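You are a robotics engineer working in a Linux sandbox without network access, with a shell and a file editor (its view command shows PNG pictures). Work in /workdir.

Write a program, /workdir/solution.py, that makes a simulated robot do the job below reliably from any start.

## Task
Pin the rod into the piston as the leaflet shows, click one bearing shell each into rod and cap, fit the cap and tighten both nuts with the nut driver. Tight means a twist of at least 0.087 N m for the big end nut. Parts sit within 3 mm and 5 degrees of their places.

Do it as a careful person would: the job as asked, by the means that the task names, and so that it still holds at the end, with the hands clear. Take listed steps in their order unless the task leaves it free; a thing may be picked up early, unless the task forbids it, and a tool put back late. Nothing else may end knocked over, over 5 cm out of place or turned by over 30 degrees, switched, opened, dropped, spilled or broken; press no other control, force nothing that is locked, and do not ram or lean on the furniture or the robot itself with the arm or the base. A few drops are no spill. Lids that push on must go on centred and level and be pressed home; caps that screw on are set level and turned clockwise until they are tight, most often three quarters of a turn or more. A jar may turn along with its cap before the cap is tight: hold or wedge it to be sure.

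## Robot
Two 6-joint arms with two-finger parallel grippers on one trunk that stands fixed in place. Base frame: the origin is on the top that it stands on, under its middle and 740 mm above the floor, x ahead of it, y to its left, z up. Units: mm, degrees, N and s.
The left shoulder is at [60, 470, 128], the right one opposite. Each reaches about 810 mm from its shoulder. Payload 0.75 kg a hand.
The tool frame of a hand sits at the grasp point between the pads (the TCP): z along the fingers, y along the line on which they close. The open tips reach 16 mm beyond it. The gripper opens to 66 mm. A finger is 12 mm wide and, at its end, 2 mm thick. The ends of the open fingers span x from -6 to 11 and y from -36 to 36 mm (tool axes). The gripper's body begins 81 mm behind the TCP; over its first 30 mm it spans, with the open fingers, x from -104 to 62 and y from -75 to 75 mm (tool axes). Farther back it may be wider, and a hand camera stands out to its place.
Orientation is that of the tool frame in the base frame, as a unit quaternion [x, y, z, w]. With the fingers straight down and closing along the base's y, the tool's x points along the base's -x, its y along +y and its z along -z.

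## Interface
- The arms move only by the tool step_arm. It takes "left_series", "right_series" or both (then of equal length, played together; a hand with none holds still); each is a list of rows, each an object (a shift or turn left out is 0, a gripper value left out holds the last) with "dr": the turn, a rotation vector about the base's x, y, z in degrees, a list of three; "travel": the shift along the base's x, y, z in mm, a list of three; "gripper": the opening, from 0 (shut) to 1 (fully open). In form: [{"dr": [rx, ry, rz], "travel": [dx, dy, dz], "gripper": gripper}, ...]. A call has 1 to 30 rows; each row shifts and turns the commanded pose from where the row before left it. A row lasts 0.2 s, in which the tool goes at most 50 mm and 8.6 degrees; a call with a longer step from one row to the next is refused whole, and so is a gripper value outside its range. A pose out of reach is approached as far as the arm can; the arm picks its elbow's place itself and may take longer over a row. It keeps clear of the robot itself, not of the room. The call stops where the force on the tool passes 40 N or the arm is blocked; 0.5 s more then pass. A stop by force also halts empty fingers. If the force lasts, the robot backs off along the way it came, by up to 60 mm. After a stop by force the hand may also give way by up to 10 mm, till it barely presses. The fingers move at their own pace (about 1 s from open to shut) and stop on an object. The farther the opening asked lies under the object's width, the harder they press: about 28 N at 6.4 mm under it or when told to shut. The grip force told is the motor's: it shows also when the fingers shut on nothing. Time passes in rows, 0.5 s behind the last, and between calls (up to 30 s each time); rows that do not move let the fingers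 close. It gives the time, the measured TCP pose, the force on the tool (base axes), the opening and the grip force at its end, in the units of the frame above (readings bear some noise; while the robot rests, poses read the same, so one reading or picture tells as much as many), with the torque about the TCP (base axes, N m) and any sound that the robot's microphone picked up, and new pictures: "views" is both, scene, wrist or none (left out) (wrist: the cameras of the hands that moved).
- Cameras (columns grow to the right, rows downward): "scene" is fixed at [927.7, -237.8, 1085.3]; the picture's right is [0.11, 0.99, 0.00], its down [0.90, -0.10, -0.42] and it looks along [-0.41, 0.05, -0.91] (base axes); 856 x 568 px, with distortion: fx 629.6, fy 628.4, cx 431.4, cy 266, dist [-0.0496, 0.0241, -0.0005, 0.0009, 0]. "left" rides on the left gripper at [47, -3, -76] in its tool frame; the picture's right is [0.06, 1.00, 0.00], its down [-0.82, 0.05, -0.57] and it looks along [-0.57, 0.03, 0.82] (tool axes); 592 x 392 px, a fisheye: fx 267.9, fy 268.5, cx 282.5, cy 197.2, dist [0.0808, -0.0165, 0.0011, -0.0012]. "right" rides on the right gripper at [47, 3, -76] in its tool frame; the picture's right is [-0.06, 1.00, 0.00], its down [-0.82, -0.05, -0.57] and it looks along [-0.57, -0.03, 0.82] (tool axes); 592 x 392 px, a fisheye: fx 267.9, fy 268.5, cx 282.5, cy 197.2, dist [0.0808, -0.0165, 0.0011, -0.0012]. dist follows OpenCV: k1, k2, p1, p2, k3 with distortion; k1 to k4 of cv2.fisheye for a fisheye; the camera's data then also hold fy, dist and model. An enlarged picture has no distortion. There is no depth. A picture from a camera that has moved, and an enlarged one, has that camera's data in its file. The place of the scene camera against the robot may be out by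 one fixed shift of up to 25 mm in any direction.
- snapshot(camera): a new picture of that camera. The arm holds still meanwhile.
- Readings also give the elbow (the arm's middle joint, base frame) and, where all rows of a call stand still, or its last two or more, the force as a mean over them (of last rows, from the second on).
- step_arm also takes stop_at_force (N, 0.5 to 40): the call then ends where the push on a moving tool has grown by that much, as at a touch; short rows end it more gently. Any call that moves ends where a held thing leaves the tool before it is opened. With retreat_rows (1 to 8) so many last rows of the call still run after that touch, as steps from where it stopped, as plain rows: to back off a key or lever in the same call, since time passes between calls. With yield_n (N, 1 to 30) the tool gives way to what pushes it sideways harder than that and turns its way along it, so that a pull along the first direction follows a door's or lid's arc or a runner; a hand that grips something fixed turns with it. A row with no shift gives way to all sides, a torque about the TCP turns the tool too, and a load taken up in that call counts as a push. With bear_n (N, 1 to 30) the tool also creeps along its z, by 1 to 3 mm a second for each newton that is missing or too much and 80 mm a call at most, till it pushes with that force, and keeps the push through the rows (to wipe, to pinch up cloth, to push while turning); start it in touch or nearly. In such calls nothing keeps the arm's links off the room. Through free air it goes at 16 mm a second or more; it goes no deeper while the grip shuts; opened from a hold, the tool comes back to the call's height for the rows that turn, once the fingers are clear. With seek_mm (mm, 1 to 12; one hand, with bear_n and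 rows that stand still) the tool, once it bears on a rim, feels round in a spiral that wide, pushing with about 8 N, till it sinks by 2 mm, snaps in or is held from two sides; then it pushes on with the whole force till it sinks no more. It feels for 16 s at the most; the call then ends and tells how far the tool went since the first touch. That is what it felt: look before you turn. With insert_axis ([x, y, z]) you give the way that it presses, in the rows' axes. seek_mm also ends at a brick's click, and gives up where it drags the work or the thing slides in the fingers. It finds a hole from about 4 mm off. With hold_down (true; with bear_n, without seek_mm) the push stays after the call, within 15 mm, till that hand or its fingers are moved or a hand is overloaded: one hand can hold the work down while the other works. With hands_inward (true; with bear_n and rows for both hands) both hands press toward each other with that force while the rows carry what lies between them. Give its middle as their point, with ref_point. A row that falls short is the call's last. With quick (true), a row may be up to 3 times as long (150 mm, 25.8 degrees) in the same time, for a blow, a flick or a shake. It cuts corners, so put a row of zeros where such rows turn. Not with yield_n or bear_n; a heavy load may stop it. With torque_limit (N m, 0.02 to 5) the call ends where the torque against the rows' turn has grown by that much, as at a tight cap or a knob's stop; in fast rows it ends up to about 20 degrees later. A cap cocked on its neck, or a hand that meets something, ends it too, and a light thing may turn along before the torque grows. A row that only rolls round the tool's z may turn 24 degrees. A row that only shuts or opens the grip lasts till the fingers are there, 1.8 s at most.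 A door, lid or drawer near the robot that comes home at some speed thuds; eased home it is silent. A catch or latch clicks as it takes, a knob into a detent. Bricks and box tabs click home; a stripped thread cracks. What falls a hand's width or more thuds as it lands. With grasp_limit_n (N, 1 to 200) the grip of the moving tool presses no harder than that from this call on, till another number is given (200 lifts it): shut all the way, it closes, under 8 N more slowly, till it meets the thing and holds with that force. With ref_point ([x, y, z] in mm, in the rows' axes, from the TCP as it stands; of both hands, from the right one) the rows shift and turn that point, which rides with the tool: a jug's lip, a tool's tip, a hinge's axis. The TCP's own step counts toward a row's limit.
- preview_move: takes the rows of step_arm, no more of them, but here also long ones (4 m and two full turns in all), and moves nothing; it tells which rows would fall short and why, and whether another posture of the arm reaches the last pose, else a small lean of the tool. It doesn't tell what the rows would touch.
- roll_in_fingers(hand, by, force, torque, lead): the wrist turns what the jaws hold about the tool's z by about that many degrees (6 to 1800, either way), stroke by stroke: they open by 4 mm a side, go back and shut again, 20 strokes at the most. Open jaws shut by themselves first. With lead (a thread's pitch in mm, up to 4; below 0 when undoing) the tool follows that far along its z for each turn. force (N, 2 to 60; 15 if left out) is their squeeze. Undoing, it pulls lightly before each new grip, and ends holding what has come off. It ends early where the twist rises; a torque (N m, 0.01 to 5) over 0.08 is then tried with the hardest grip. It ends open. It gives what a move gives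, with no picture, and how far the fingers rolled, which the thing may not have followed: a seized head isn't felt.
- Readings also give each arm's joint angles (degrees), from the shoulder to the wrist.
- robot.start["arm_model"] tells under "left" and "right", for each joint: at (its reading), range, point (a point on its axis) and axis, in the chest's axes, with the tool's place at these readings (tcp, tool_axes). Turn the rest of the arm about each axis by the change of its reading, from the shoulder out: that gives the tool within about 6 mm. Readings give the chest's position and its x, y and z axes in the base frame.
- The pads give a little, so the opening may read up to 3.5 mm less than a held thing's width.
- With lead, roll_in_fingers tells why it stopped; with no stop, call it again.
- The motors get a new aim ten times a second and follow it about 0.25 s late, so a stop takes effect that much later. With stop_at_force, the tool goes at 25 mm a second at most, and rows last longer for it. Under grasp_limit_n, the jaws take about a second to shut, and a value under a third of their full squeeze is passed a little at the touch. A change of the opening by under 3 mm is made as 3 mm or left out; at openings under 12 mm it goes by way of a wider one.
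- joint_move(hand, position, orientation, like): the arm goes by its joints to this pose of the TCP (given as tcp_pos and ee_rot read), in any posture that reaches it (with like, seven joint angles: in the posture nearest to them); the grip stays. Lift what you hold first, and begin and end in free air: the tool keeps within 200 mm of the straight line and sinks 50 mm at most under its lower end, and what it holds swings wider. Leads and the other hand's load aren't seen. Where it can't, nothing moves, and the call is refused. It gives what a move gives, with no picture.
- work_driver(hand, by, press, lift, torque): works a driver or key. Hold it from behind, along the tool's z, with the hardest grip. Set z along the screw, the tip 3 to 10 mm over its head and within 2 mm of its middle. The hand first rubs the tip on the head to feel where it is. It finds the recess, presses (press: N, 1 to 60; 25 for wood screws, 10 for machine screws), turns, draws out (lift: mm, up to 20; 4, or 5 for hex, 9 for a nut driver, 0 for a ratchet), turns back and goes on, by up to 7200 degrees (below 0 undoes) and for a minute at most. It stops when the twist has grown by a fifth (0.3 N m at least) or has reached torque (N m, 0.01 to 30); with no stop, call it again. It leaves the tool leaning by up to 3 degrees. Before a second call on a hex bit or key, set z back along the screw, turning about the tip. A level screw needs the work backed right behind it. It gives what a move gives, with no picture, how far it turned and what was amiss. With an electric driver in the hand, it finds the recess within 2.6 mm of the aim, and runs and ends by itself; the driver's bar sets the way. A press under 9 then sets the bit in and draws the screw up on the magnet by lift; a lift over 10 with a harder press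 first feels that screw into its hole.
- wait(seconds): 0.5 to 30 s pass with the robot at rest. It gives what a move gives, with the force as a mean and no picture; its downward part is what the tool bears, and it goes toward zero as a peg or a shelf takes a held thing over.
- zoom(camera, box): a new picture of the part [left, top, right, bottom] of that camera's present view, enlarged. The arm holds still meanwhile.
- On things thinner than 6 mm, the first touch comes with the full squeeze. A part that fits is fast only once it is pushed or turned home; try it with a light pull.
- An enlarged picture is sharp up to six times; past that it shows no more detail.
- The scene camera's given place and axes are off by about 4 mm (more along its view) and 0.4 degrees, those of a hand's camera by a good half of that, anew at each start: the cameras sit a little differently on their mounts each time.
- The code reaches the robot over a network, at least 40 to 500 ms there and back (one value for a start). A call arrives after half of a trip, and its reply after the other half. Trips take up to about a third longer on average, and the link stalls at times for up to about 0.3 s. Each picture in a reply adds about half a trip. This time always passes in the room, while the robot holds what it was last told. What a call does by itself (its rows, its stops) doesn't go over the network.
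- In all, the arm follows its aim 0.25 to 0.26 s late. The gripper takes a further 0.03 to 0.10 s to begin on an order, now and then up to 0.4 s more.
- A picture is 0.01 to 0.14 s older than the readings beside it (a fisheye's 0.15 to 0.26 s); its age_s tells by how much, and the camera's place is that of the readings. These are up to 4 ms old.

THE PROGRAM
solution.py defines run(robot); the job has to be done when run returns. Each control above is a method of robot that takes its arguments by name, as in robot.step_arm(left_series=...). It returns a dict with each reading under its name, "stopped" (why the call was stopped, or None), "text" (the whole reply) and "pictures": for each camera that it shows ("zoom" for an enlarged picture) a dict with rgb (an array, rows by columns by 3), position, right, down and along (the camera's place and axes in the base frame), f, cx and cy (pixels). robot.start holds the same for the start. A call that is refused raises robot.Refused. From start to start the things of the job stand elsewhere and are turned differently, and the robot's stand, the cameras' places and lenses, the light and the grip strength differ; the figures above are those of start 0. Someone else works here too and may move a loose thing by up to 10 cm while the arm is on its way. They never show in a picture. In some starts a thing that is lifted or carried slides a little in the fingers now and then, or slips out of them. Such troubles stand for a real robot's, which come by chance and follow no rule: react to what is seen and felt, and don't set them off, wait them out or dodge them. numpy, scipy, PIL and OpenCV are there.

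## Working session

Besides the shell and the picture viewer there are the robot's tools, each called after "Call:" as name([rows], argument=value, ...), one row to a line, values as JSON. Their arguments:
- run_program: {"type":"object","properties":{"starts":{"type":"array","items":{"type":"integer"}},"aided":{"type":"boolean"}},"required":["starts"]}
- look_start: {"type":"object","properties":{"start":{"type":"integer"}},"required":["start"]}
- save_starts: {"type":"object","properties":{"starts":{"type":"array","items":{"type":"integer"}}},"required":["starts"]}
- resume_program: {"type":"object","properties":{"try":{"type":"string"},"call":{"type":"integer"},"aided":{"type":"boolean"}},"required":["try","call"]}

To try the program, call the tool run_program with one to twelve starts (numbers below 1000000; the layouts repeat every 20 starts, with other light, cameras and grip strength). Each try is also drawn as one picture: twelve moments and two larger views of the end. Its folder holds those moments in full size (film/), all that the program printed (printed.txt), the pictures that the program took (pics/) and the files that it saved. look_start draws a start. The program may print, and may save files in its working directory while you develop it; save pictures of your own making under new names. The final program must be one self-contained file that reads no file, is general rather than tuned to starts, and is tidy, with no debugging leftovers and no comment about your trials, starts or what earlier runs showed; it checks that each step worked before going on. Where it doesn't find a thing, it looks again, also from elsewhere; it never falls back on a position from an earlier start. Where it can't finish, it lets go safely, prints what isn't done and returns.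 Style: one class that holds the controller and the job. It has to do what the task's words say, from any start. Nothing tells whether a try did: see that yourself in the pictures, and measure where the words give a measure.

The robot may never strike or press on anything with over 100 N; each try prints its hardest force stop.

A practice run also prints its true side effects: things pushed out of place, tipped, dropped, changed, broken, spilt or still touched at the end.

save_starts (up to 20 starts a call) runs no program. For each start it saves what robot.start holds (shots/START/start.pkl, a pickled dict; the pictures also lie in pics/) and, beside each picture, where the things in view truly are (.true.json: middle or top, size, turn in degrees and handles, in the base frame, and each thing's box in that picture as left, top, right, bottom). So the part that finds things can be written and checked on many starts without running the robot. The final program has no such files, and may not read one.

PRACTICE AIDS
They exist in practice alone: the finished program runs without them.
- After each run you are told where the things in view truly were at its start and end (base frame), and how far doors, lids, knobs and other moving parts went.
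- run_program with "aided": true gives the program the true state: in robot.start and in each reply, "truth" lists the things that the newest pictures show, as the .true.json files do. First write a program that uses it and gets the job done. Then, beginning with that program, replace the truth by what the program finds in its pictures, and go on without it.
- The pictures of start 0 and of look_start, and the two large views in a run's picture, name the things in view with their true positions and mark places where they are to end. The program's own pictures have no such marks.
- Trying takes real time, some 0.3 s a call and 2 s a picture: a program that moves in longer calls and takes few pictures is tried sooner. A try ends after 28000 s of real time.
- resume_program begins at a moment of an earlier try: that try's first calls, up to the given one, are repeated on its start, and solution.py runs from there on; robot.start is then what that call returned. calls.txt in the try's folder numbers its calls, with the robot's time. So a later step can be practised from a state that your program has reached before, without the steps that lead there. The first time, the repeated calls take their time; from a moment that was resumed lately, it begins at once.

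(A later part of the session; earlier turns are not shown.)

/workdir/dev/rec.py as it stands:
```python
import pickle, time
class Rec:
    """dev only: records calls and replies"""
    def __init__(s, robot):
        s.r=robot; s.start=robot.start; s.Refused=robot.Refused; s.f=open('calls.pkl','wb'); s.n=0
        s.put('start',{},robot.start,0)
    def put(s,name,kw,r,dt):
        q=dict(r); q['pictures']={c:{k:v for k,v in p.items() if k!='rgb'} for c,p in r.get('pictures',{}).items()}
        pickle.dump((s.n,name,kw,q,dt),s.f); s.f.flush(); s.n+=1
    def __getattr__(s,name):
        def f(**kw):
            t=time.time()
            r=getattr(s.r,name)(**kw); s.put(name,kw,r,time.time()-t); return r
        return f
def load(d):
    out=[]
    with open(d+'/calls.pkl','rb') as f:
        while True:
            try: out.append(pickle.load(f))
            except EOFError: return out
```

```bash
cd /workdir; cat src/f_steps.py
```

```text
    # ------------------------------------------------------------ taking and handing on

    def grip_costs(self, side, name, grip, places, way):
        """How awkward each grip is with the thing at each of the places, and shifted along its way from there."""
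        poses = (np.array(places)[:, None] @ grip.poses).reshape(-1, 4, 4)
        cost = np.tile(grip.costs, len(places))
        for T, gap, want, weight in ((poses, grip.gap, 3, 1), (backed(poses, 40), grip.gap, 7, 0.6),
                                     *((pose(shift) @ poses, grip.width, 5, 0.6) for shift in way)):
            near = cost < 60
            cost[near] += weight * self.strain(side, T[near], round(gap), [name], want)
            cost[~near] += 20
        return cost.reshape(len(places), -1)

    def grasp(self, side, name, grip, T):
        """Comes up to a thing, looks at it and shuts the fingers on it; T is the tool's pose in the thing's frame."""
        self.travel(side, backed(self.where(name) @ T, 40), gap=grip.gap)
        self.arms[side].grip = grip
        self.expect(name, self.look([side], [name]) or self.look([side, "scene"], [name]))
        self.move(side, backed(self.where(name) @ T, 16))
        self.look([side], [name])
        goal = self.where(name) @ T
        if grip.gap - grip.width < 10:
            self.settle(side, backed(goal, 11), goal[:3, 2], 0.8)
            self.move(side, backed(goal, 6))
        self.settle(side, goal, goal[:3, 2], 0.8)
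        if abs(self.fingers(side, 0) - grip.width + 1.5) > 2.8:
            self.unsettle(name, spread(1.5, 2))
            raise Unfinished(f"the fingers missed the {name}")
        pads = pose(PAD - grip.depth * Z)
        slip = twist_of(inv(goal @ pads) @ self.things[side].pose @ pads) * [1, 0, 1, 0.5, 1, 0]
        held = inv(T @ pads @ pose(*slip.reshape(2, 3)) @ inv(pads))
        self.put(name, held, between_pads(held), side)
        self.reweigh(side)

    def expect(self, name, seen):
        """Breaks a step off if a thing was not seen where it should be."""
        if not seen:
            self.miss_thing(name, "is not where it should be")

    def reweigh(self, side):
        """Notes that the arm will sag differently now that it has taken or left a thing."""
        arm = self.arms[side]
        arm.friction_doubt = arm.friction_doubt + FRICTION_DOUBT

    def loosened(self, name):
        """Notes that a held thing may have shifted between the pads."""
        self.unsettle(name, between_pads(self.things[name].pose))

    def let_go(self, name, doubt, place=None, parent=None):
        """Lets go of a thing, which stays where it is or settles at a place on its new parent."""
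        side = self.holder(name)
        if place is None:
            place = inv(self.where(parent)) @ self.where(name)
        self.put(name, place, doubt, parent)
        self.draw_back(side)

    def draw_back(self, side):
        """Opens the fingers and backs away along them."""
        self.bear(side)
        self.fingers(side, self.arms[side].grip.gap)
        self.reweigh(side)
        self.move(side, backed(self.things[side].pose, 35))
        self.arms[side].grip = None

    def tool_for(self, name, T):
        """The pose of the tool that brings a held thing to this pose."""
        return T @ inv(self.where(name)) @ self.things[self.holder(name)].pose

    def hand_over(self, name, aim):
        """Passes a thing in the air to the other hand, which takes it by a grip that suits the aim."""
        giver, dice, lean = self.holder(name), np.random.default_rng(0), self.handling[name].lean
        taker, grip, held = aim.side, aim.grip, inv(self.things[name].pose)
        costs = aim.costs + clash(self.arms[giver].grip, held[None], grip, grip.poses)[0]
        first, tilt, second = dice.uniform(0, (360, lean, 360), (20000, 3)).T
        places = spin(2, first) @ spin(1, tilt) @ spin(2, second)
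        places[:, :3, 3] = dice.uniform((300, -200, 140), (580, 200, 480), (len(places), 3))
        places = self.arms[giver].base @ places
        places = places[joint_room(self.posture(giver, places @ held)) > 5]
        room = clearance(places, self.body(name), self.surroundings(giver, [taker]), 40)
        own, choices = short_of(room, 40, 6) + places[:, 2, 3] / 100 + short_of(places[:, 0, 3], -130, 40), []
        for k in np.argsort(costs)[:30]:
            if choices and costs[k] + 4 > min(choice[0] for choice in choices):
                break
            ends = [(giver, places @ held), (taker, places @ grip.poses[k]), (taker, backed(places @ grip.poses[k], 40))]
            postures = np.array([self.posture(side, T) for side, T in ends])
            cost = short_of(joint_room(postures), 25, 10).sum(0) + self.effort(giver, ends[0][1], self.arms[giver].posture)
            cost += self.effort(taker, ends[1][1], aim.postures[k]) / 2 + own
            good = np.argsort(cost)[:150]
            cost = costs[k] + cost[good] + sum(self.strain(side, T[good], 66, [name], 20) for side, T in ends)
            choices += [(c + self.crowding(taker, *postures[:, n]), k, places[n]) for c, n in sorted(zip(cost, good))[:10]]
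        _, k, place = min(choices, key=lambda choice: choice[0])
        self.travel(giver, place @ held, margin=25)
        self.bear(giver)
        self.grasp(taker, name, grip, grip.poses[k])
        self.draw_back(giver)
        self.park(giver)
        self.expect(name, self.look([taker], [name]) or self.look([taker, "scene"], [name]))

    def crowding(self, side, others, *postures):
        """How near an arm in these postures comes to the other arm in its posture, the two hands apart."""
        arm, boxes = self.arms[side], self.arm_boxes(OTHER[side], others)
        room = np.minimum(arm_clearance(side, np.array(postures) + arm.offsets, arm.base, obstacles(boxes), 40),
                          clearance(self.true_pose(side, np.array(postures)), hand_body(66), obstacles(boxes[:2]), 40))
        return short_of(room, 40, 10).sum()

    def free_spots(self, name, rest):
        """Poses in which a held thing could be put down on the board, and how awkward each is."""
        side, dice = self.holder(name), np.random.default_rng(0)
        held = only(self.arms[side].grip, inv(self.things[name].pose)[None], [0.0])
        spots = spin(2, dice.uniform(0, 360, 40000)) @ rest
        spots[:, :3, 3] += dice.uniform((-130, -300, BOARD_TOP), (70, 300, BOARD_TOP), (len(spots), 3))
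        spots = spots[joint_room(self.posture(side, spots @ held.poses[0])) > 6]
        body = bundled(box_points(self.models[name].boxes, 18), 0.0)
        cost = short_of(clearance(spots, body, self.surroundings(side, (OTHER[side], "ground")), 20), 20, 4)
        spots, cost = spots[cost < 8][:1500], cost[cost < 8][:1500]
        cost += self.grip_costs(side, name, held, spots, [25 * Z])[:, 0]
        cost += self.effort(side, spots @ held.poses[0], self.arms[side].posture)
        good = np.argsort(cost)[:500]
        return spots[good], cost[good]

    def put_down(self, name, spot, rest):
        """Lowers a held thing onto the board and lets go of it."""
        side = self.holder(name)
        self.travel(side, self.tool_for(name, pose(25 * Z) @ spot))
        self.look([side], [name])
        for height in (7, -1):
            self.advance(name, pose(height * Z) @ spot, -Z)
        place = flattened(self.where(name) @ inv(rest)) @ pose(BOARD_TOP * Z) @ rest
        self.let_go(name, in_world(spread((1, 1, 0.3), (0.3, 0.3, 2)), spot), place)

    def stand(self, name, rest, aims):
        """Puts a held thing on the board where it is easy to take again by the grip of one of the aims."""
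        spots, cost = self.free_spots(name, rest)
        retaking = []
        for aim in aims:
            costs = aim.costs + grounded(aim.grip, rest)
            few = np.argsort(costs)[:8]
            grip = only(aim.grip, aim.grip.poses[few], aim.costs[few])
            retaking.append(self.grip_costs(aim.side, name, grip, spots, [25 * Z]) + (aim.side != self.holder(name))
                            + self.effort(aim.side, spots[:, None] @ grip.poses, aim.postures[few]))
        cost += np.concatenate(retaking, 1).min(1)
        self.check(len(cost) and cost.min() < 90, f"there is no place to stand the {name}")
        self.put_down(name, spots[cost.argmin()], rest)

    def lift(self, name, way):
        """Lifts a thing that the fingers have just taken by these shifts, and sees how they hold it."""
        side = self.holder(name)
        start = self.things[side].pose
        self.move(side, pose(5 * unit(way[0])) @ start, 0 * Z)
        for shift in way:
            self.glide(side, pose(shift) @ start, 14)
        self.loosened(name)
        self.expect(name, self.look([side], [name]) or self.look([side, "scene"], [name]))

    def effort(self, side, poses, postures):
        """How far an arm has to go from poses to postures, as a cost; a wrist that must swing round counts the most."""
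        moves = self.posture(side, poses.reshape(-1, 4, 4)).reshape(*poses.shape[:-2], 6) - postures
        return np.linalg.norm(moves * LEVERS, axis=-1) / 500 + short_of(150, np.abs(moves).max(-1), 30)

    def endings(self, name, kinds, places, before):
        """Aims: for each hand and kind of grip, what it costs at least to bring a thing to one of the places, and how."""
        out = []
        for side, grip in kinds:
            costs = self.grip_costs(side, name, grip, places, before)
            best = costs.argmin(0)
            out.append(Record(side=side, grip=grip, costs=costs.min(0), best=best,
                              postures=self.posture(side, np.array(places)[best] @ grip.poses)))
        return out

    def regrips(self, name, side, grip, aims):
        """The ways from a hand's grip to the grips of the aims, by a rest on the board or from hand to hand."""
        rests = self.handling[name].rests
        for rest in rests:
            retaking = min((aim.costs + grounded(aim.grip, rest)).min() for aim in aims)
            yield Record(costs=grounded(grip, rest) + retaking + 12, go=functools.partial(self.stand, name, rest, aims))
        for aim in aims:
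            few = np.argsort(aim.costs)[:40]
            few = few[aim.costs[few] < LIMIT]
            if not rests and aim.side != side and len(few):
                yield Record(costs=(aim.costs[few] + clash(grip, grip.poses, aim.grip, aim.grip.poses[few])).min(1) + 7,
                             go=functools.partial(self.hand_over, name, aim))

    def relayed(self, name, aims):
        """Aims that are one change of grip away from the given ones."""
        out = []
        for side, grip in itertools.product(SIDES, self.handling[name].relays):
            ways = [way.costs for way in self.regrips(name, side, grip, aims)]
            if ways:
                out.append(Record(side=side, grip=grip, costs=grip.costs + np.min(ways, 0),
                                  postures=np.tile(PARKING[side], (len(grip.poses), 1))))
        return out

    def choose(self, name, lift, places, before):
        """The easiest way to get a thing to one of the places: which hand takes it how, and what comes next.

        The shifts of lift lead it off its place, those of before off the new one.
        """
        how, holder, here = self.handling[name], self.holder(name), self.where(name)
        aims = self.endings(name, itertools.product(SIDES, how.finals), places, before)
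        if holder:
            relays = [(holder, only(self.arms[holder].grip, inv(self.things[name].pose)[None], np.zeros(1)))]
            direct = self.endings(name, relays * relays[0][1].final, places, before)
        else:
            relays, direct = itertools.product(SIDES, how.relays), aims

        def taking(side, grip):
            return np.zeros(1) if holder else self.grip_costs(side, name, grip, [here], lift)[0]

        plans = [Record(side=aim.side, grip=aim.grip, go=None, best=aim.best, costs=aim.costs + taking(aim.side, aim.grip)
                        + self.effort(aim.side, here @ aim.grip.poses, aim.postures)) for aim in direct]
        starts = []
        for side, grip in relays:
            costs = taking(side, grip)
            few = np.argsort(costs)[:40]
            few = few[costs[few] < LIMIT]
            starts += [(side, only(grip, grip.poses[few], costs[few]))] * bool(len(few))
        for depth, enough in enumerate((7, 22)):
            if starts and not any(plan.costs.min() < enough for plan in plans):
                aims = self.relayed(name, aims) if depth else aims
                plans += [Record(side=side, grip=grip, go=way.go, costs=grip.costs + way.costs)
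                          for side, grip in starts for way in self.regrips(name, side, grip, aims) if aims]
        plan = min(plans, key=lambda plan: plan.costs.min(), default=None)
        return plan if plan and plan.costs.min() < LIMIT else None

    def fetch(self, name, lift, places, before):
        """Gets a thing into a hand that can bring it to one of the places; returns the hand and the place's number."""
        for _ in range(7):
            self.locate(name)
            if self.on_ground(name):
                lift = [25 * Z]
            plan = self.choose(name, lift, places, before)
            if plan is None:
                self.check(self.on_ground(name), f"no hand can bring the {name} to its place")
                self.drag(name)
                continue
            k = plan.costs.argmin()
            self.park(OTHER[plan.side])
            if not self.holder(name):
                self.grasp(plan.side, name, plan.grip, plan.grip.poses[k])
                self.lift(name, lift)
            if plan.go is None:
                return plan.side, plan.best[k]
            plan.go()
        raise Unfinished(f"the {name} does not come to lie right in a hand")

    def on_ground(self, name):
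        """Whether a part lies on the bare board or table."""
        corners = self.corners(name)
        middle = corners.mean(0)
        at_home = name in HOMES and norm(self.where(name)[:3, 3] - HOMES[name]) < 8
        return not self.holder(name) and not at_home and corners[:, 2].min() < ground_at(middle) + 6

    def touches(self, side, gap, name, point):
        """Poses in which a corner of a hand's fingertips can be set on a point of a part, sifted from random ones."""
        dice = np.random.default_rng(0)
        angles = np.c_[dice.uniform((0, 0, -55), (360, 65, 55), (30000, 3)), dice.choice((0, 180), 30000)]
        angles = angles[joint_room(self.posture(side, corner_poses(point, gap, angles))) > 0][:2400]
        groups = angles[:len(angles) // 12 * 12].reshape(12, -1, 4)
        for jitter in (6, 3, 0) if groups.size else ():
            poses = corner_poses(point, gap, groups.reshape(-1, 4))
            cost = sum(self.strain(side, pose(up * Z) @ poses, gap, [name], 3 + up / 8) for up in (0, 15))
            cost += short_of(np.abs(poses[:, 2, 0]), 0.3, 0.05)
            groups = groups[np.arange(12), cost.reshape(12, -1).argmin(1), None]
            groups = np.concatenate([groups, groups + dice.normal(0, jitter, (12, 8 * jitter, 4))], 1)
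        return corner_poses(point, gap, groups.reshape(-1, 4))

    def slides(self, name, top):
        """Free ways for a part to slide along, and how awkward it is to take it at their ends."""
        here, ground = self.where(name), ground_at(top)
        shifts = np.random.default_rng(0).normal(0, 60, (500, 3)) * [1, 1, 0]
        shifts = shifts[[all(ground_at(top + shift + aside) == ground for aside in (-9 * (X + Y), 9 * (X + Y)))
                         and top[0] + shift[0] < 165 for shift in shifts]]
        ways = np.array([[pose(share * shift) for share in np.linspace(0, 1, 13)[1:]] for shift in shifts])
        room = clearance(ways @ pose(2 * Z) @ here, self.body(name), self.surroundings("left", ["right", name]), 2)
        ways = ways[room.reshape(len(ways), -1).min(1) > 1][:90]
        ends = (ways[:, -1:] @ pose(top) @ spin(2, (0, 30)) @ pose(-top) @ here).reshape(-1, 4, 4)
        taking = [self.grip_costs(side, name, only(grip, grip.poses[few], grip.costs[few]), ends, []).min(1)
                  for side in SIDES for grip in self.handling[name].relays
                  for few in [np.nonzero(grounded(grip, pose(-ground * Z) @ here) < 3)[0][::3]] if len(few) and len(ways)]
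        self.check(taking, f"no hand can take the {name}")
        cost = np.min(taking, 0).reshape(-1, 2).mean(1) + np.linalg.norm(ways[:, -1, :3, 3], axis=1) / 15
        return ways[np.argsort(cost)[:45]], np.sort(cost)[:45]

    def drag(self, name):
        """Draws a part that no hand can take to a better place, with the corner of a fingertip pressed on its top."""
        here = self.where(name)
        boxes = np.array([apply(here, box_points([box], 999)) for box in self.models[name].boxes])
        highest = boxes[boxes[:, :, 2].max(1).round().argmax()]
        top = np.r_[highest[:, :2].mean(0), highest[:, 2].max()]
        ways, costs = self.slides(name, top)
        choices = []
        for side, gap in itertools.product(SIDES, (0, 33, 66)):
            poses = self.touches(side, gap, name, top)
            start = sum(self.strain(side, pose(up * Z) @ poses, gap, [name]) for up in (0, 15))
            for T, first in zip(poses[start < LIMIT], start[start < LIMIT]):
                along = self.strain(side, (ways[:, 1::2] @ T).reshape(-1, 4, 4), gap, [name]).reshape(len(ways), -1)
                cost = costs + first + along.max(1)
                choices.append((cost.min(), side, gap, ways[cost.argmin(), -1], T))
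        cost, side, gap, slide, T = min(choices, key=lambda choice: choice[0], default=[np.inf] * 5)
        self.check(cost < 2 * LIMIT, f"no hand can reach the {name}")
        self.park(OTHER[side])
        self.travel(side, pose(15 * Z) @ T, gap=gap)
        self.look([side], [name])
        T = pose(self.where(name)[:3, 3] - here[:3, 3]) @ T
        self.settle(side, pose(2.5 * Z) @ T, -Z, 0.8)
        self.move(side, pose(-2.5 * Z) @ T, 0 * Z)
        self.glide(side, slide @ pose(-2.5 * Z) @ T, 8, 0 * Z)
        self.put(name, pose((self.things[side].pose - T)[:3, 3] * [1, 1, 0]) @ self.where(name), spread(3, 5))
        self.move(side, pose(20 * Z) @ self.things[side].pose, 0 * Z)
        self.lost.add(name)

    def locate(self, name):
        """Finds a part that is not where it was, or whose place is known only roughly."""
        if name not in self.lost:
            return
        if self.holder(name):
            found = self.find_in_hand(name)
        else:
            found = (name in self.things and not self.on_ground(name) and self.look_under(name)
                     or any(self.inspect(name, place) for place in self.likely_places(name)))
        self.check(found, f"the {name} is not to be found")
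        self.lost.discard(name)

    def look_under(self, name):
        """Looks for a part where it was last, and in what it may have sunk into from there."""
        last, corners = self.where(name), self.corners(name)
        drops = np.arange(0, min(corners[:, 2].min(), 65), 5)
        corners = np.r_[corners + 12 * Z, corners - (drops[-1] + 10) * Z]
        side = self.look_over(corners.mean(0), 110)
        views = [self.view(camera, corners) for camera in (side, "scene") if camera]
        return self.rediscover(views, name, [pose(-drop * Z) @ last for drop in drops],
                               functools.partial(in_world, spread((1.5, 1.5, 2.5), 3)), least=0.68)

    def inspect(self, name, place):
        """Looks from close by for a part that lies near a place."""
        distance, reach, size = (80, 16, 30) if name in NUTS else (140, 85, 125)
        place = np.r_[place[:2], ground_at(place)]
        box = place + box_points(np.array([(-size, size, -size, size, 0, size / 2)]), 999)
        cameras = filter(None, (self.look_over(place, distance), name not in NUTS and "scene"))
        return any(self.search(self.view(camera, box), name, place, reach) for camera in cameras)

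    def likely_places(self, name):
        """Where a part may lie: under where it was, where the scene camera shows something, and then all over the table."""
        if name in self.things:
            yield self.corners(name).mean(0)
        for side in SIDES:
            self.park(side)
        view, others = self.view("scene"), [other for other in PARTS if other != name and other in self.things]
        if name in NUTS:
            yield from self.nut_spots(view, set(others) & set(NUTS))[:3]
        else:
            known = [*map(self.corners, others), *self.backdrop.parts]
            yield from [place for _, place in changed_spots(view.picture, self.backdrop.picture, self.where("scene camera"), known)[:4]]
        for y, x in itertools.product((-85, 85, -255, 255, -425, 425), (-40, 120, -200)):
            if name in NUTS:
                side = self.look_over(np.array([x, y, BOARD_TOP]), 190)
                yield from self.nut_spots(self.view(side), set(others) & set(NUTS))[:2] if side else ()
            else:
                yield np.array([x, y, 0])

    def sits(self, name, places, shift, turn):
        """Whether a part that no hand holds lies so near one of these places."""
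        self.locate(name)
        offsets = np.array([self.offset(name, T) for T in np.reshape(places, (-1, 4, 4))])
        return not self.holder(name) and (np.linalg.norm(offsets, axis=2) < [shift, turn]).all(1).any()

    def attach(self, name, parent):
        """Notes that a part which has been found by itself sits on another."""
        if self.things[name].parent != parent:
            self.put(name, inv(self.where(parent)) @ self.where(name), spread(0.5, 1), parent)

    def bring(self, name, T, way, points, tolerance=0.5):
        """Settles a held thing at a pose, so that these points of it lie true across the way."""
        return self.settle(self.holder(name), self.tool_for(name, T), way, tolerance, apply(self.things[name].pose, points))

    def advance(self, name, T, way, force=0):
        """Moves a held thing straight on to a pose; returns how far it stayed behind along the way."""
        self.move(self.holder(name), self.tool_for(name, T), force * way)
        return (T - self.where(name))[:3, 3] @ way

    def feed(self, name, places, way, forces):
        """Moves a held thing on through these poses, pushing harder where it sticks; tells whether it came through."""
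        forces = list(forces)
        for T in places:
            while self.advance(name, T, way, forces[0]) > 1.9:
                del forces[0]
                if not forces:
                    return False
        return True

    def handier(self, costs, poses):
        """The hand and the pose that cost least, given the costs of the poses for each hand; parks the other hand."""
        side = min(SIDES, key=lambda side: costs[side].min() + 2 * (norm(self.arms[side].posture - PARKING[side]) < 5))
        self.park(OTHER[side])
        return side, poses[costs[side].argmin()]

    def point_at(self, name, point, tilts):
        """Brings the shut fingertips of the handier arm over a point of a thing; returns the arm and its pose on the thing."""
        poses = pokes(apply(self.where(name), point), -Z, tilts, range(0, 360, 15)).poses
        side, T = self.handier({side: self.strain(side, pose(4 * Z) @ poses, 0, want=4)
                                + self.strain(side, pose(25 * Z) @ poses, 0, want=12) for side in SIDES}, poses)
        self.travel(side, pose(25 * Z) @ T, gap=0)
        return side, inv(self.where(name)) @ T
```

```bash
cd /workdir; cat src/g_leaflet.py
```

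```text
    # ------------------------------------------------------------ the steps of the leaflet

    def check(self, holds, complaint):
        if not holds:
            raise Unfinished(complaint)

    def turn_piston(self):
        """Turns the piston round in its fixture, so that the open end of its bore faces the robot."""
        seat, way = HALVES[1], [20 * Z, 56 * Z - 54 * X]
        if self.sits("piston", seat, 2.5, 4):
            return
        side, _ = self.fetch("piston", way, [seat], way)
        self.travel(side, self.tool_for("piston", pose(way[1]) @ seat))
        self.look([side], ["piston"])
        self.glide(side, self.tool_for("piston", pose(24 * Z) @ seat))
        for _ in range(5):
            self.look([side, "scene"], ["piston"])
            self.bring("piston", pose(16.5 * Z) @ seat, -Z, [(0, 20, 15), (0, -20, 15)], 0.5)
            if all(self.advance("piston", pose(height * Z) @ seat, -Z) < 2.5 for height in (11, 5, -1)):
                break
            self.advance("piston", pose(22 * Z) @ seat, Z)
            self.loosened("piston")
        else:
            raise Unfinished("the piston does not go into its fixture")
        self.let_go("piston", spread((0.6, 0.6, 0.4), (0.4, 0.4, 2)), seat)
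        self.expect("piston", self.look([side, "scene"], ["piston"]))
        self.check(self.sits("piston", seat, 2.5, 4), "the piston does not sit in its fixture")

    def rod_seat(self):
        """Where the rod belongs: its small end at the piston's bore and its big end between the fixture's posts."""
        bore = apply(self.where("piston"), PIN_HEIGHT * Z)
        up = unit((PIN_HEIGHT + ROD_LENGTH) * Z - bore)
        across = unit(np.cross(up, 2 * X - self.where("piston")[:3, 0]))
        return frame(bore + ROD_LENGTH * up, np.cross(across, up), across, up)

    def rod_offset(self):
        """How far the rod's small end lies from the middle of the piston's bore, in the piston's axes."""
        return apply(inv(self.where("piston")) @ self.where("rod"), -ROD_LENGTH * Z) - PIN_HEIGHT * Z

    def set_rod(self):
        """Stands the rod in the piston, its small end between the bosses."""
        small_end = [(0, 8, -133), (0, -8, -133)]
        if self.sits("rod", self.rod_seat() @ HALVES, 3, 3) and norm(self.rod_offset()[1:]) < 1.8:
            return
        side, k = self.fetch("rod", [42 * Z], self.rod_seat() @ HALVES, [42 * Z])

        def above(height):
            return pose(height * Z) @ self.rod_seat() @ HALVES[k]

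        self.travel(side, self.tool_for("rod", above(44)))
        for _ in range(5):
            self.look([side, "scene"], ["rod", "piston"])
            self.bring("rod", above(35), -Z, small_end)
            if all(self.advance("rod", above(height), -Z) < 2.5 for height in (27, 19, 12, 5)):
                break
            self.advance("rod", above(40), Z)
            self.loosened("rod")
        else:
            raise Unfinished("the rod does not go into the piston")
        for attempt in range(5):
            self.look([side], ["rod", "piston"])
            self.bring("rod", above(2), -Z, small_end, 0.4)
            self.advance("rod", above(-1.5), -Z)
            self.bear(side)
            self.look([side], ["rod", "piston"])
            if abs(self.rod_offset()[1]) < 0.6 or attempt == 4:
                break
            self.advance("rod", above(5), Z)
        self.let_go("rod", spread(0.5, 0.4))
        self.expect("rod", self.look([side, "scene"], ["rod", "piston"]))
        self.check(norm(self.rod_offset()[1:]) < 1.8, "the rod's small end is off the piston's bore")

    def insert_pin(self):
        """Slides the pin through the near boss and the rod."""
        rolls, before = pose(PIN_HEIGHT * Z) @ spin(0, range(0, 360, 5)), [-46 * X, 10 * Z - 52 * X]
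        self.locate("pin")
        shift = self.offset("pin", self.where("piston") @ rolls[0])[0]
        if not self.holder("pin") and norm(shift[1:]) < 2.5 and shift[0] < 48:
            return self.put("pin", pose(shift[0] * X) @ rolls[0], spread((2, 0.1, 0.1), 0.1), "piston")
        side, k = self.fetch("pin", [25 * Z], self.where("piston") @ pose(15 * X) @ rolls, before)

        def out_by(distance):
            return self.where("piston") @ pose(distance * X) @ rolls[k]

        self.travel(side, self.tool_for("pin", pose(before[1]) @ out_by(15)))
        for _ in range(6):
            self.look([side, "scene"], ["pin", "piston", "rod"])
            self.move(side, self.tool_for("pin", out_by(62)))
            self.look([side], ["pin", "piston"])
            self.bring("pin", out_by(58.5), X, [-28 * X])
            if self.feed("pin", [out_by(d) for d in (56, 53.5, 50)], X, (0, 1, 3)):
                if self.feed("pin", [out_by(d) for d in (45, 41, 37, 33, 27, 21, 15)], X, (0, 2, 4, 6, 8)):
                    break
            self.glide(side, self.tool_for("pin", out_by(64)), 6)
            self.loosened("pin")
            self.jolt(0.5, 0.1)
        else:
            raise Unfinished("the pin does not go into its bore")
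        out = self.offset("pin", out_by(0))[0, 0]
        self.let_go("pin", spread((3, 0.1, 0.1), 0.1), pose(out * X) @ rolls[k], "piston")

    def push_pin(self):
        """Pushes the pin home with the shut fingertips."""
        tips = pokes((27, 0, PIN_HEIGHT - 1), -X, range(34, 56, 4), range(160, 201, 10))
        side, T = self.handier({side: self.grip_costs(side, "piston", tips, [self.where("piston")], [-24 * X])[0]
                                for side in SIDES}, tips.poses)
        self.travel(side, self.where("piston") @ pose((self.things["pin"].pose[0, 3] + 10) * X) @ T, gap=0)
        for attempt in range(5):
            seen = self.look([side], ["pin", "piston"])
            out = self.things["pin"].pose[0, 3]
            if attempt and seen and out < 1.4:
                return
            self.settle(side, self.where("piston") @ pose((max(out, 0) + 2) * X) @ T, X, 0.8)
            out = self.shove(side, self.where("piston") @ T, X, 3, 11)
            self.bear(side)
            self.move(side, self.where("piston") @ pose((out + 13) * X) @ T)
            self.put("pin", pose((out + 0.7, 0, PIN_HEIGHT)), spread((2, 0.1, 0.1), 0.1), "piston")
            self.unsettle("piston", spread((0.5, 0.5, 0.05), (0.1, 0.1, 1)))
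            self.jolt(0.5, 0.1)
        raise Unfinished("the pin does not go home")

    def rattle_rod(self, kept):
        """Notes that the pinned rod, and the cap on it, may have shifted in their play; kept is what is still known."""
        self.rattle("rod", pose(SPLIT_FACE * Z), spread((0.9, 0.9, 0.15), (0.4, 0.4, 0.8)), kept)
        if self.things["cap"].parent == "rod":
            self.rattle("cap", pose(0.2 * Z) @ spin(0, 180), spread((0.25, 0.25, 0.3), (0.4, 0.2, 0.3)), kept)

    def fit_shell(self, name, host):
        """Clicks a bearing shell into the rod or the cap."""
        if host == "rod":
            self.rattle_rod(0.3)

        def lies_in(shift, turn):
            return self.sits(name, self.where(host) @ HALVES, shift, turn)

        if not lies_in(2.5, 7):
            self.lay_shell(name, host)
            self.check(lies_in(2.5, 7), f"the {name} lies askew in the {host}")
        self.attach(name, host)
        clicked = self.press_shell(name, host)
        self.check(lies_in(2.5, 4.5) if clicked else lies_in(0.5, 2), f"the {name} does not click into the {host}")
        self.rattle(name, np.eye(4), spread(0.15, 0.3), 0.3)

    def lay_shell(self, name, host):
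        side, k = self.fetch(name, [25 * Z], self.where(host) @ pose(9 * Z) @ HALVES, [33 * Z])

        def above(height):
            return self.where(host) @ pose(height * Z) @ HALVES[k]

        self.travel(side, self.tool_for(name, above(42)))
        self.look([side, "scene"], [name, host])
        self.glide(side, self.tool_for(name, above(22)))
        self.expect(name, self.look([side], [name, host]) or self.look([side, "scene"], [name]))
        self.bring(name, above(14), -Z, [(0, 20, -10), (0, -20, -10)])
        self.advance(name, above(9), -Z)
        self.let_go(name, spread((1, 0.2, 0.5), (4, 1, 1)), pose(0.6 * Z) @ HALVES[k], host)
        self.expect(name, self.look([side, "scene"], [name, host]))

    def press_shell(self, name, host):
        """Presses a shell down into its bore, harder and harder; tells whether it clicked."""
        side, T = self.point_at(host, (0, 0, -SHELL_BORE), range(15, 61, 5))
        self.look([side], [host])
        self.settle(side, pose(3 * Z) @ self.where(host) @ T, -Z, 0.8)
        clicks = self.clicks
        for force in (0, 8, 14, 19, 24, 29):
            if self.move(side, pose(-1 * Z) @ self.where(host) @ T, -force * Z)["stopped"] or self.clicks > clicks:
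                break
        self.bear(side)
        self.move(side, pose(20 * Z) @ self.where(host) @ T)
        self.unsettle(name, spread(0.6, 1.5))
        self.unsettle(host, spread((0.5, 0.5, 0.1), 0.3))
        self.jolt(0.5, 0.1)
        self.expect(name, self.look([side, "scene"], [name, host]))
        return self.clicks > clicks

    def fit_cap(self):
        """Turns the cap over and lowers it over the studs."""
        seats, holes = spin(0, 180) @ HALVES, [(0, STUD_Y, 0), (0, -STUD_Y, 0)]
        if self.sits("cap", self.where("rod") @ seats, 2, 2):
            return self.attach("cap", "rod")
        side, k = self.fetch("cap", [38 * Z], self.where("rod") @ pose(5 * Z) @ seats, [35 * Z])

        def above(height):
            return self.where("rod") @ pose(height * Z) @ seats[k]

        def height():
            return apply(inv(self.where("rod")) @ self.where("cap"), holes)[:, 2].max()

        self.travel(side, self.tool_for("cap", above(STUD_TOP + 18)))
        for _ in range(6):
            self.rattle_rod(0.7)
            self.look([side, "scene"], ["cap", "rod"])
            self.move(side, self.tool_for("cap", above(STUD_TOP + 8)))
            self.look([side], ["cap", "rod"])
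            self.bring("cap", above(STUD_TOP + 2), -Z, holes, 0.45)
            self.advance("cap", above(STUD_TOP - 5), -Z)
            self.loosened("cap")
            if self.look([side, "scene"], ["cap", "rod"]) and height() < STUD_TOP - 2.5:
                break
            self.advance("cap", above(STUD_TOP + 8), Z)
            self.loosened("cap")
        else:
            raise Unfinished("the cap does not go over the studs")
        self.feed("cap", [above(height) for height in (20, 14, 8, 1)], -Z, (0, 2, 4))
        self.let_go("cap", spread((0.3, 0.3, 2), (1, 0.5, 0.5)), seats[k], "rod")
        self.expect("cap", self.look([side, "scene"], ["cap", "rod"]))
        self.check(height() < 2.5, "the cap does not sit on the rod")

    def stud(self, end, height=0):
        """The frame on the stud at the rod's end towards y (end 1) or away from it (-1), so far above the split face."""
        T = self.where("rod")
        return T @ spin(2, 180 * (T[0, 0] < 0)) @ pose((0, end * STUD_Y, height))

    def height(self, name):
        """How far above the rod's split face a thing is."""
        return self.offset(name, self.where("rod"))[0, 2]

    def on_stud(self, name, end, height, doubt):
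        """Notes that a thing stands upright on a stud, turned as it is."""
        yaw = flattened(inv(self.stud(end)) @ self.where(name))[:3, :3]
        self.put(name, inv(self.where("rod")) @ self.stud(end, height) @ frame(0 * Z, *yaw.T), doubt, "rod")

    def look_at_stud(self, cameras, end, names, kept=0.7, turns=()):
        """Looks at the named things on or over a stud."""
        self.rattle_rod(kept)
        box = box_points(np.array([(-20, 20, -22, 22, -5, 125 if "driver" in names else 46)]), 999)
        return self.look(cameras, [*names, "cap"], apply(self.stud(end) @ pose(-8 * end * Y), box), ("board", "rod"), turns)

    def start_nut(self, name, end):
        """Sets a nut on a stud and gives it its first part of a turn with the fingers."""
        if name in self.things and self.things[name].parent == "rod":
            side = self.look_over(self.stud(end, STUD_TOP)[:3, 3], 70)
            if self.look_at_stud([side, "scene"] if side else ["scene"], end, [name], 0, (0, -20, 20)):
                return
        if name not in self.things or not self.holder(name):
            self.lost.add(name)
        side, _ = self.fetch(name, [20 * Z], self.stud(end, STUD_TOP) @ spin(2, range(0, 60, 10)), [15 * Z])
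        _, T, angle = self.widest_arc([side], self.stud(end, STUD_TOP), [inv(self.things[name].pose)], 18, ["rod"])
        yaw = flattened(T @ self.things[name].pose)[:3, :3]

        def above(height):
            return self.stud(end, STUD_TOP + height) @ frame(0 * Z, *yaw.T) @ spin(2, -0.15 * angle)

        self.travel(side, self.tool_for(name, above(14)))
        self.look_at_stud([side], end, [name])
        for _ in range(6):
            self.move(side, self.tool_for(name, above(6)))
            self.expect(name, self.look_at_stud([side, "scene"], end, [name]))
            self.bring(name, above(2.5), -Z, [(0, 0, 0)], 0.45)
            self.advance(name, above(-2), -Z)
            self.loosened(name)
            seen = self.look_at_stud([side, "scene"], end, [name])
            shift = self.offset(name, above(0))[0]
            if seen and shift[2] < -0.3 and norm(shift[:2]) < 1.5:
                break
        else:
            raise Unfinished(f"the {name} does not take to its stud")
        T = inv(self.stud(end)) @ self.tool_for(name, above(-1.5))
        self.play(side, self.commands(side, self.orbit(side, self.stud(end), T, 0.8 * angle, 4.5)))
        self.on_stud(name, end, STUD_TOP - 1.2, spread((0.1, 0.1, 0.4), (0.2, 0.2, 5)))
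        self.draw_back(side)
        self.expect(name, self.look_at_stud([side, "scene"], end, [name], 0.3, (0, -20, 20)))

    def fetch_driver(self, places):
        """Takes the driver out of its holder or off a nut."""
        self.locate("driver")
        on_nut = self.where("driver")[2, 3] > SPLIT_FACE
        return self.fetch("driver", [(18 if on_nut else 38) * Z], places, [15 * Z])

    def seat_driver(self, name, end):
        """Stands the driver on a nut."""
        sockets = spin(2, 30) @ SIXTHS
        side, k = self.fetch_driver(self.where(name) @ sockets)

        def above(height):
            return self.where(name) @ pose((NUT_HEIGHT + height) * Z) @ sockets[k]

        def sinks(depth):
            self.advance("driver", above(-depth), -Z)
            self.loosened("driver")
            seen = self.look_at_stud([side, "scene"], end, ["driver"])
            return seen and self.offset("driver", above(-depth))[0, 2] < 2.6

        self.travel(side, self.tool_for("driver", above(13)))
        self.look_at_stud([side, "scene"], end, ["driver"], 0.3)
        for _ in range(8):
            self.move(side, self.tool_for("driver", above(5)))
            self.unsettle(name, spread((0.05, 0.05, 0.1), (0, 0, 4)))
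            self.look_at_stud([side, "scene"], end, [name, "driver"], 0.7, (0, -20, 20))
            self.bring("driver", above(1.8), -Z, [(0, 0, 0)], 0.35)
            if sinks(4.5) and sinks(SOCKET_DEPTH + 1):
                break
        else:
            self.move(side, self.tool_for("driver", above(13)))
            raise Unfinished(f"the driver does not go onto the {name}")
        self.on_stud("driver", end, self.height(name) + NUT_HEIGHT - SOCKET_DEPTH, spread((0.15, 0.15, 0.4), (0.3, 0.3, 3)))
        self.draw_back(side)

    def tighten(self, name, end):
        """Turns the driver on a nut, stroke by stroke, till the nut sits on the cap and the handle slips in the fingers.

        The squeeze of the fingers sets the twist at which it slips.
        """
        if "driver" in self.lost or self.holder("driver") or norm(self.offset("driver", self.stud(end))[0, :2]) > 5:
            self.seat_driver(name, end)
        tools = hand_poses((0, 0, 55), range(50, 71, 5), 0, 0, 9)
        side, T, arc = self.widest_arc(SIDES, self.stud(end, CAP_BOSS + 4), tools, 44, ["driver"])
        self.park(OTHER[side])

        def centre():
            return self.stud(end, self.height("driver"))

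        def turn(angle, count):
            """Makes so many strokes; returns by how much the driver stayed behind them, up to a sixth of a turn."""
            for _ in range(count):
                self.expect("driver", self.stroke(side, centre(), T, angle, TWIST_GRIP, 44) > 24)
                self.things["driver"].pose = self.things["driver"].pose @ screwed(angle)
            expected = self.where("driver")
            self.on_stud("driver", end, self.height("driver"), spread((0.15, 0.15, 0.15 + 0.05 * count), (0.3, 0.3, 7)))
            self.jolt(0.6, 0.1)
            self.expect("driver", self.look_at_stud([side, "scene"], end, ["driver"], 0.5, (0, 20, 40) * bool(count)))
            return (self.offset("driver", expected)[1, 2] + 10) % 60 - 10

        self.travel(side, backed(centre() @ T, 35), gap=44)
        self.arms[side].grip = self.handling["driver"].finals[0]
        turn(0, 0)
        self.glide(side, centre() @ T)
        stalls = 0
        for _ in range(30):
            left = (self.height("driver") + SOCKET_DEPTH - NUT_HEIGHT - CAP_BOSS) / PITCH * 360
            if left > arc + 90 and not stalls:
                stalls = int(turn(arc, int(np.clip((left - 90) / arc, 1, 4))) > 20)
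            else:
                stalls = stalls + 1 if turn(min(arc, 40), 1) > min(arc, 40) / 2 else 0
            if stalls == 2:
                break
        self.draw_back(side)
        self.check(stalls == 2 and left < 500, f"the {name} does not get tight")
        self.put(name, self.things["driver"].pose @ pose((SOCKET_DEPTH - NUT_HEIGHT) * Z, 30 * Z), spread(0.15, (0.2, 0.2, 4)), "rod")

    def stow_driver(self):
        """Puts the driver back into its holder."""
        seats = pose(HOMES["driver"]) @ spin(2, range(0, 360, 15))
        if self.sits("driver", seats, 3, 12):
            return
        side, k = self.fetch_driver(pose(5 * Z) @ seats)

        def above(height):
            return pose(height * Z) @ seats[k]

        self.travel(side, self.tool_for("driver", above(HOLDER_DEPTH + 14)))
        for _ in range(5):
            self.look([side, "scene"], ["driver"])
            self.move(side, self.tool_for("driver", above(HOLDER_DEPTH + 6)))
            self.look([side], ["driver"])
            self.bring("driver", above(HOLDER_DEPTH + 2), -Z, [(0, 0, 0)])
            if all(self.advance("driver", above(height), -Z) < 2.6 for height in (25, 17, 9, 1)):
                break
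            self.glide(side, self.tool_for("driver", above(HOLDER_DEPTH + 8)))
            self.loosened("driver")
        else:
            raise Unfinished("the driver does not go into its holder")
        self.let_go("driver", HOME_DOUBTS["driver"], seats[k])
        self.expect("driver", self.look([side, "scene"], ["driver"]))

    # ------------------------------------------------------------ the whole job

    def prepare(self):
        """Finds the board, the leaflet and the nuts, and learns how the arms and their cameras are off."""
        view = self.view("scene")
        self.find_board(view)
        self.find_leaflet(view)
        self.spot_nuts(view)
        for side in SIDES:
            self.find_mount(side, self.robot.start["pictures"][side])
            self.park(side)
        for side in SIDES:
            self.calibrate(side)
        self.backdrop = Record(picture=self.view("scene").picture, parts=[self.corners(name) for name in HOMES])

    def steps(self):
        """What has to be done, in the leaflet's order."""
        yield "finding the parts", self.prepare
        yield "turning the piston's open side to the robot", self.turn_piston
        yield "setting the rod into the piston", self.set_rod
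        yield "putting the pin in", self.insert_pin
        yield "pushing the pin home", self.push_pin
        yield "clicking a shell into the rod", functools.partial(self.fit_shell, "shell 2", "rod")
        yield "clicking a shell into the cap", functools.partial(self.fit_shell, "shell 1", "cap")
        yield "fitting the cap", self.fit_cap
        nuts = sorted(NUTS, key=lambda name: -self.where(name)[1, 3] if name in self.things else 0)
        for step, text in ((self.start_nut, "starting"), (self.tighten, "tightening")):
            for name, end in zip(nuts, (1, -1)):
                yield f"{text} the {name}", functools.partial(step, name, end)
        yield "putting the driver back", self.stow_driver

    def recover(self):
        """Frees the hands after a mishap, and sees whether the board or the leaflet has moved."""
        for side, arm in self.arms.items():
            self.bear(side)
            if arm.grip and not self.load(side):
                self.draw_back(side)
        if "leaflet" in self.things:
            for side in SIDES:
                if not self.load(side):
                    self.park(side)
            self.follow_board()
            self.find_leaflet(self.view("scene"))

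    def withdraw(self):
        """Puts down what the hands still hold, and takes them clear."""
        for side in SIDES:
            name = self.load(side)
            if name:
                upright = pose(turn=turn_of(self.where(name)))
                upright[2, 3] = -apply(upright, box_points(self.models[name].boxes, 999))[:, 2].min()
                self.put_down(name, self.free_spots(name, upright)[0][0], upright)
            self.park(side)

    def attempt(self, step, tries):
        """Does a step, and again after a mishap; returns what went wrong in the end, or None."""
        trouble = None
        for _ in range(tries):
            try:
                if trouble:
                    self.recover()
                return step()
            except (Unfinished, self.robot.Refused) as error:
                trouble = str(error) or "a call was refused"
                print(f"Trouble: {trouble}.")
        return trouble

    def run(self):
        steps = self.steps()
        for text, step in steps:
            if self.attempt(step, 6):
                print("Not done:", ", ".join([text] + [text for text, _ in steps]) + ".")
                break
        else:
            print("The rod is pinned into the piston, both shells and the cap are in, and both nuts are tight.")
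        if self.attempt(self.withdraw, 2):
            print("The hands could not be taken clear.")


def run(robot):
    PistonJob(robot).run()
```

```bash
cd /workdir; cat dev/dv.py; cat dev/off.py; cat dev/full.py; cat build.py
```

```text
"""dev wrapper: logging, checkpoints, overlays"""
import pickle, time, os, glob
from tools import *
from rec import Rec
import core
np.set_printoptions(precision=2,suppress=True,linewidth=200)
def describe(T):
    z=T[:3,2]; return 'tilt %.0f head %.0f'%(np.degrees(np.arccos(np.clip(-z[2],-1,1))),np.degrees(np.arctan2(z[1],z[0])))+' x '+str(T[:3,0])+' at '+str(T[:3,3].round(0))
class Dev(PistonJob):
    overlays=True
    def log(s,*a):
        with open('log.txt','a') as f: print(f'[{s.robot.n-1} t{getattr(s,"t",0):.0f}]',*a,file=f)
    def take_in(s,r):
        s.t=r['t']; s.reply=r
        for l in r.get('text','').split('\n'):
            if any(w in l for w in ('sound','click','thud','crack','heard')): s.log('SOUND',l,repr(r.get('heard')))
        if r.get('stopped'): s.log('STOP',r['stopped'])
        return super().take_in(r)
    def match(s,*a,**o):
        s.last_fit=super().match(*a,**o); return s.last_fit
    def draw(s,views,names,marks,f=None,tag=''):
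        th={n:Record(**vars(t)) for n,t in s.things.items()}
        if f:
            for n in f.poses: th[n].pose=f.poses[n]
        for v in views:
            order=[*names,*marks]; order+=[n for n in th if th[n].shape is not None and n not in order]
            B=[(th[n].shape if n in (*names,*marks) else blind(th[n].shape),world_pose(th,n)) for n in order]
            im=np.concatenate([v.picture['rgb'],overlay(v.picture,world_pose(th,v.carrier),B,1,6)],1)
            Image.fromarray(im).save(f'look_{s.robot.n-1:04d}_{v.carrier.split()[0]}{tag}.jpg',quality=88)
    def recognise(s,views,names,marks=('board',),**o):
        t=time.process_time(); ok=super().recognise(views,names,marks,**o); f=s.last_fit
        s.log('look',' '.join(v.carrier.split()[0] for v in views),'ok' if not ok and f.share>0.6 else 'FAIL',' '.join(f'{n}:{a:.2f}/{b}' for n,(a,b) in f.match.items()),f'{time.process_time()-t:.1f}s')
        for k,n in enumerate(f.poses):
            if n!='scene camera' and np.abs(f.twists[6*k:6*k+6]).max()>0.6: s.log('     ',n,f.twists[6*k:6*k+6])
        if s.overlays: s.draw(views,names,marks,f)
        return ok
    def rediscover(s,views,name,*a,**o):
        t=time.process_time(); b=s.things.get(name); ok=super().rediscover(views,name,*a,**o)
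        s.log('rediscover',name,ok,twist_of(inv(b.pose)@s.things[name].pose) if ok and b else '',f'{time.process_time()-t:.1f}s')
        if s.overlays and s.things.get(name): s.draw(views,[name],('board',),None,'_re')
        return ok
    def settle(s,side,goal,*a,**o):
        n=s.robot.n; m=super().settle(side,goal,*a,**o); s.log('settle',side,f'{m:.2f} in {s.robot.n-n}'); return m
    def fingers(s,side,gap,*a,**o):
        g=super().fingers(side,gap,*a,**o); s.log('fingers',side,gap,'->',g,'force',s.reply[side+'_gripper_force']); return g
    def move(s,side,goal,push=None):
        a=s.arms[side]; aim=s.posture(side,goal); moves=aim-a.posture
        r=super().move(side,goal,push)
        if push is not None and np.any(push): s.log('   push',push,'miss',s.miss(side,goal,PAD),'at',apply(s.things[side].pose,PAD),'F',r[side+'_ft_force'])
        with open('moves.pkl','ab') as f: pickle.dump(dict(n=s.robot.n-1,side=side,aim=aim,moves=moves,push=push,cmd=posture_for(side,a.command),q=a.posture,bias=a.bias,play=a.play,held=[n for n in PARTS if n in s.things and s.holder(n)==side]),f)
        return r
    def choose(s,name,*a,**o):
        t=time.process_time(); c=super().choose(name,*a,**o)
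        if c is None: s.log('choose',name,'NONE 0.0',f'{time.process_time()-t:.1f}s'); return c
        s.log('choose',name,c.side[0]+(c.go.func.__name__[0] if c.go else 'd'),round(float(c.costs.min()),1),c.grip.width,describe(s.where(name)@c.grip.poses[c.costs.argmin()]),f'{time.process_time()-t:.1f}s'); return c
    def advance(s,name,T,way,*a,**o):
        r=super().advance(name,T,way,*a,**o); s.log('advance',name,'to',T[:3,3],'short %.1f'%r,'off',twist_of(inv(T)@s.where(name))); return r
    def travel(s,side,goal,*a,**o):
        t=time.process_time(); n=s.robot.n; super().travel(side,goal,*a,**o); s.log('travel',side,describe(s.things[side].pose),f'{time.process_time()-t:.1f}s')
    def save(s,tag):
        d={k:v for k,v in vars(s).items() if k not in('robot','reply','models','last_fit','handling')}
        pickle.dump(d,open(f'ck_{tag}.pkl','wb')); s.log('checkpoint',tag)
    done=0; stop_at=99
    def steps(s):
        for k,(text,step) in enumerate(super().steps()):
            if s.done<=k<s.stop_at: s.log('=== STEP',k,text); yield text,step
    def attempt(s,step,tries):
        def logged():
            try: return step()
            except Exception as e:
                import traceback; s.log('TROUBLE',repr(e),' < '.join(f'{f.name}:{f.lineno}' for f in traceback.extract_tb(e.__traceback__)[::-1][:5])); raise
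        r=super().attempt(logged,tries)
        if not r and step!=s.withdraw: s.done+=1; s.save(f's{s.done}')
        return r
    def offset(s,name,T):
        o=super().offset(name,T)
        if norm(o[1])<15 and norm(o[0])<30: s.log('   offset',name,o.ravel())
        return o
    def rod_offset(s): o=super().rod_offset(); s.log('   rod offset',o); return o
    def stroke(s,side,centre,T,angle,*a):
        g=super().stroke(side,centre,T,angle,*a); s.log('stroke',angle,'gap',g); return g
    def widest_arc(s,*a):
        r=super().widest_arc(*a); s.log('arc',r[0],describe(r[1]),r[2]); return r
    def follow_board(s):
        b=s.arms['left'].base; super().follow_board(); s.log('follow_board',twist_of(b@inv(s.arms['left'].base)))
    def inspect(s,name,place):
        s.log('inspect',name,np.round(place)); return super().inspect(name,place)
    def drag(s,name):
        s.log('drag',name,s.where(name)[:3,3]); super().drag(name); s.log('dragged to',s.where(name)[:3,3])
    def locate(s,name):
        l=name in s.lost; super().locate(name)
        if l: s.log('located',name,twist_of(s.where(name)))
    def off(s,side,goal): return twist_of(inv(goal)@s.things[side].pose)
    def shot(s,camera,points=None,tag=''):
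        v=s.view(camera,points); Image.fromarray(v.picture['rgb']).save(f'shot_{s.robot.n-1:04d}_{camera}{tag}.jpg',quality=90); return v
def begin(robot,ck=None):
    robot=Rec(robot); J=Dev(robot)
    if ck:
        d=pickle.load(open(ck,'rb')); vars(J).update(d)
        robot.n=int([l for l in open(os.path.dirname(ck)+'/log.txt') if l.strip().endswith('checkpoint '+os.path.basename(ck)[3:-4])][0][1:].split()[0])+1
        for a in J.arms.values():
            if np.shape(getattr(a,'friction_doubt',0))!=(12,12): a.friction_doubt=FRICTION_DOUBT; a.bias=a.bias*0; a.play=a.play*0
        for n in J.things:
            if n in J.models: J.things[n].shape=J.models[n].shape
    return J
"""offline job from a checkpoint or a saved start"""
from dv import *
class Fake:
    n=0
    class Refused(Exception): pass
    def __init__(s,start): s.start=start
    def snapshot(s,camera): return s.start
def fresh(start):
    os.chdir('/tmp'); J=Dev(Fake(pickle.load(open(f'/workdir/shots/{start}/start.pkl','rb')))); J.log=lambda *a:print(*a); return J
def offline(ck,start=0):
    J=fresh(start); vars(J).update(pickle.load(open(ck,'rb')))
    for a in J.arms.values():
        if np.shape(getattr(a,'friction_doubt',0))!=(12,12): a.friction_doubt=FRICTION_DOUBT
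    for n in J.things:
        if n in J.models: J.things[n].shape=J.models[n].shape
    return J
def layout(k):
    """surveyed and parked"""
    f=f'/workdir/dev/cache/lay{k}.pkl'
    if not os.path.exists(f):
        J=fresh(k); v=J.view('scene'); J.find_board(v); J.find_leaflet(v); J.spot_nuts(v); print([J.where(n)[:3,3] for n in NUTS if n in J.things]); os.makedirs('/workdir/dev/cache',exist_ok=True)
        pickle.dump((J.where('leaflet'),J.things['scene camera'].pose,J.arms['left'].base),open(f,'wb'))
    J=fresh(k); L,C,B=pickle.load(open(f,'rb'))
    J.things['leaflet']=Record(pose=L,parent=None,shape=J.models['leaflet'].shape); J.put('scene camera',C,spread(1,0.1))
    B=inv(BOARD[k])
    for side in SIDES: J.arms[side].base=B; J.note_posture(side,PARKING[side].copy())
    return J
def why(J,side,T,gap,name):
    a=J.arms[side]; B=J.surroundings(side,(OTHER[side],name)); q=J.posture(side,T)
    r=np.minimum(q-JOINT_RANGE[:,0],JOINT_RANGE[:,1]-q)
    return 'room %.0f(j%d) hand %.1f arm %.0f'%(r.min(),r.argmin(),clearance(T[None],hand_body(gap),B,30)[0],arm_clearance(side,q+a.offsets,a.base,B,60)[0])
def stage(J,n):
    """things as after step n"""
    J.things['piston'].pose=spin(2,180)
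    if n>=2: J.things['rod'].pose=pose(166*Z)
    if n>=3: J.put('pin',pose(46*Z),spread(1,1),'piston')
    if n>=4: J.put('shell 1',np.eye(4),spread(1,1),'rod')
    if n>=5: J.put('shell 2',np.eye(4),spread(1,1),'cap')
    if n>=6: J.things['cap'].pose=pose(166*Z)@spin(0,180)
    return J
from dv import *
def run(robot):
    begin(robot).run()
"""python build.py [final | SCRIPT]: concatenates src into dev/core.py; solution.py is the final file or a dev stub"""
import sys,glob
src=''.join(open(f).read() for f in sorted(glob.glob('/workdir/src/*.py')))
open('/workdir/dev/core.py','w').write(src)
if len(sys.argv)>1:
    open('/workdir/solution.py','w').write(src if sys.argv[1]=='final' else "import sys; sys.path.insert(0,'/workdir/dev')\n"+open(f'/workdir/dev/{sys.argv[1]}.py').read())
```

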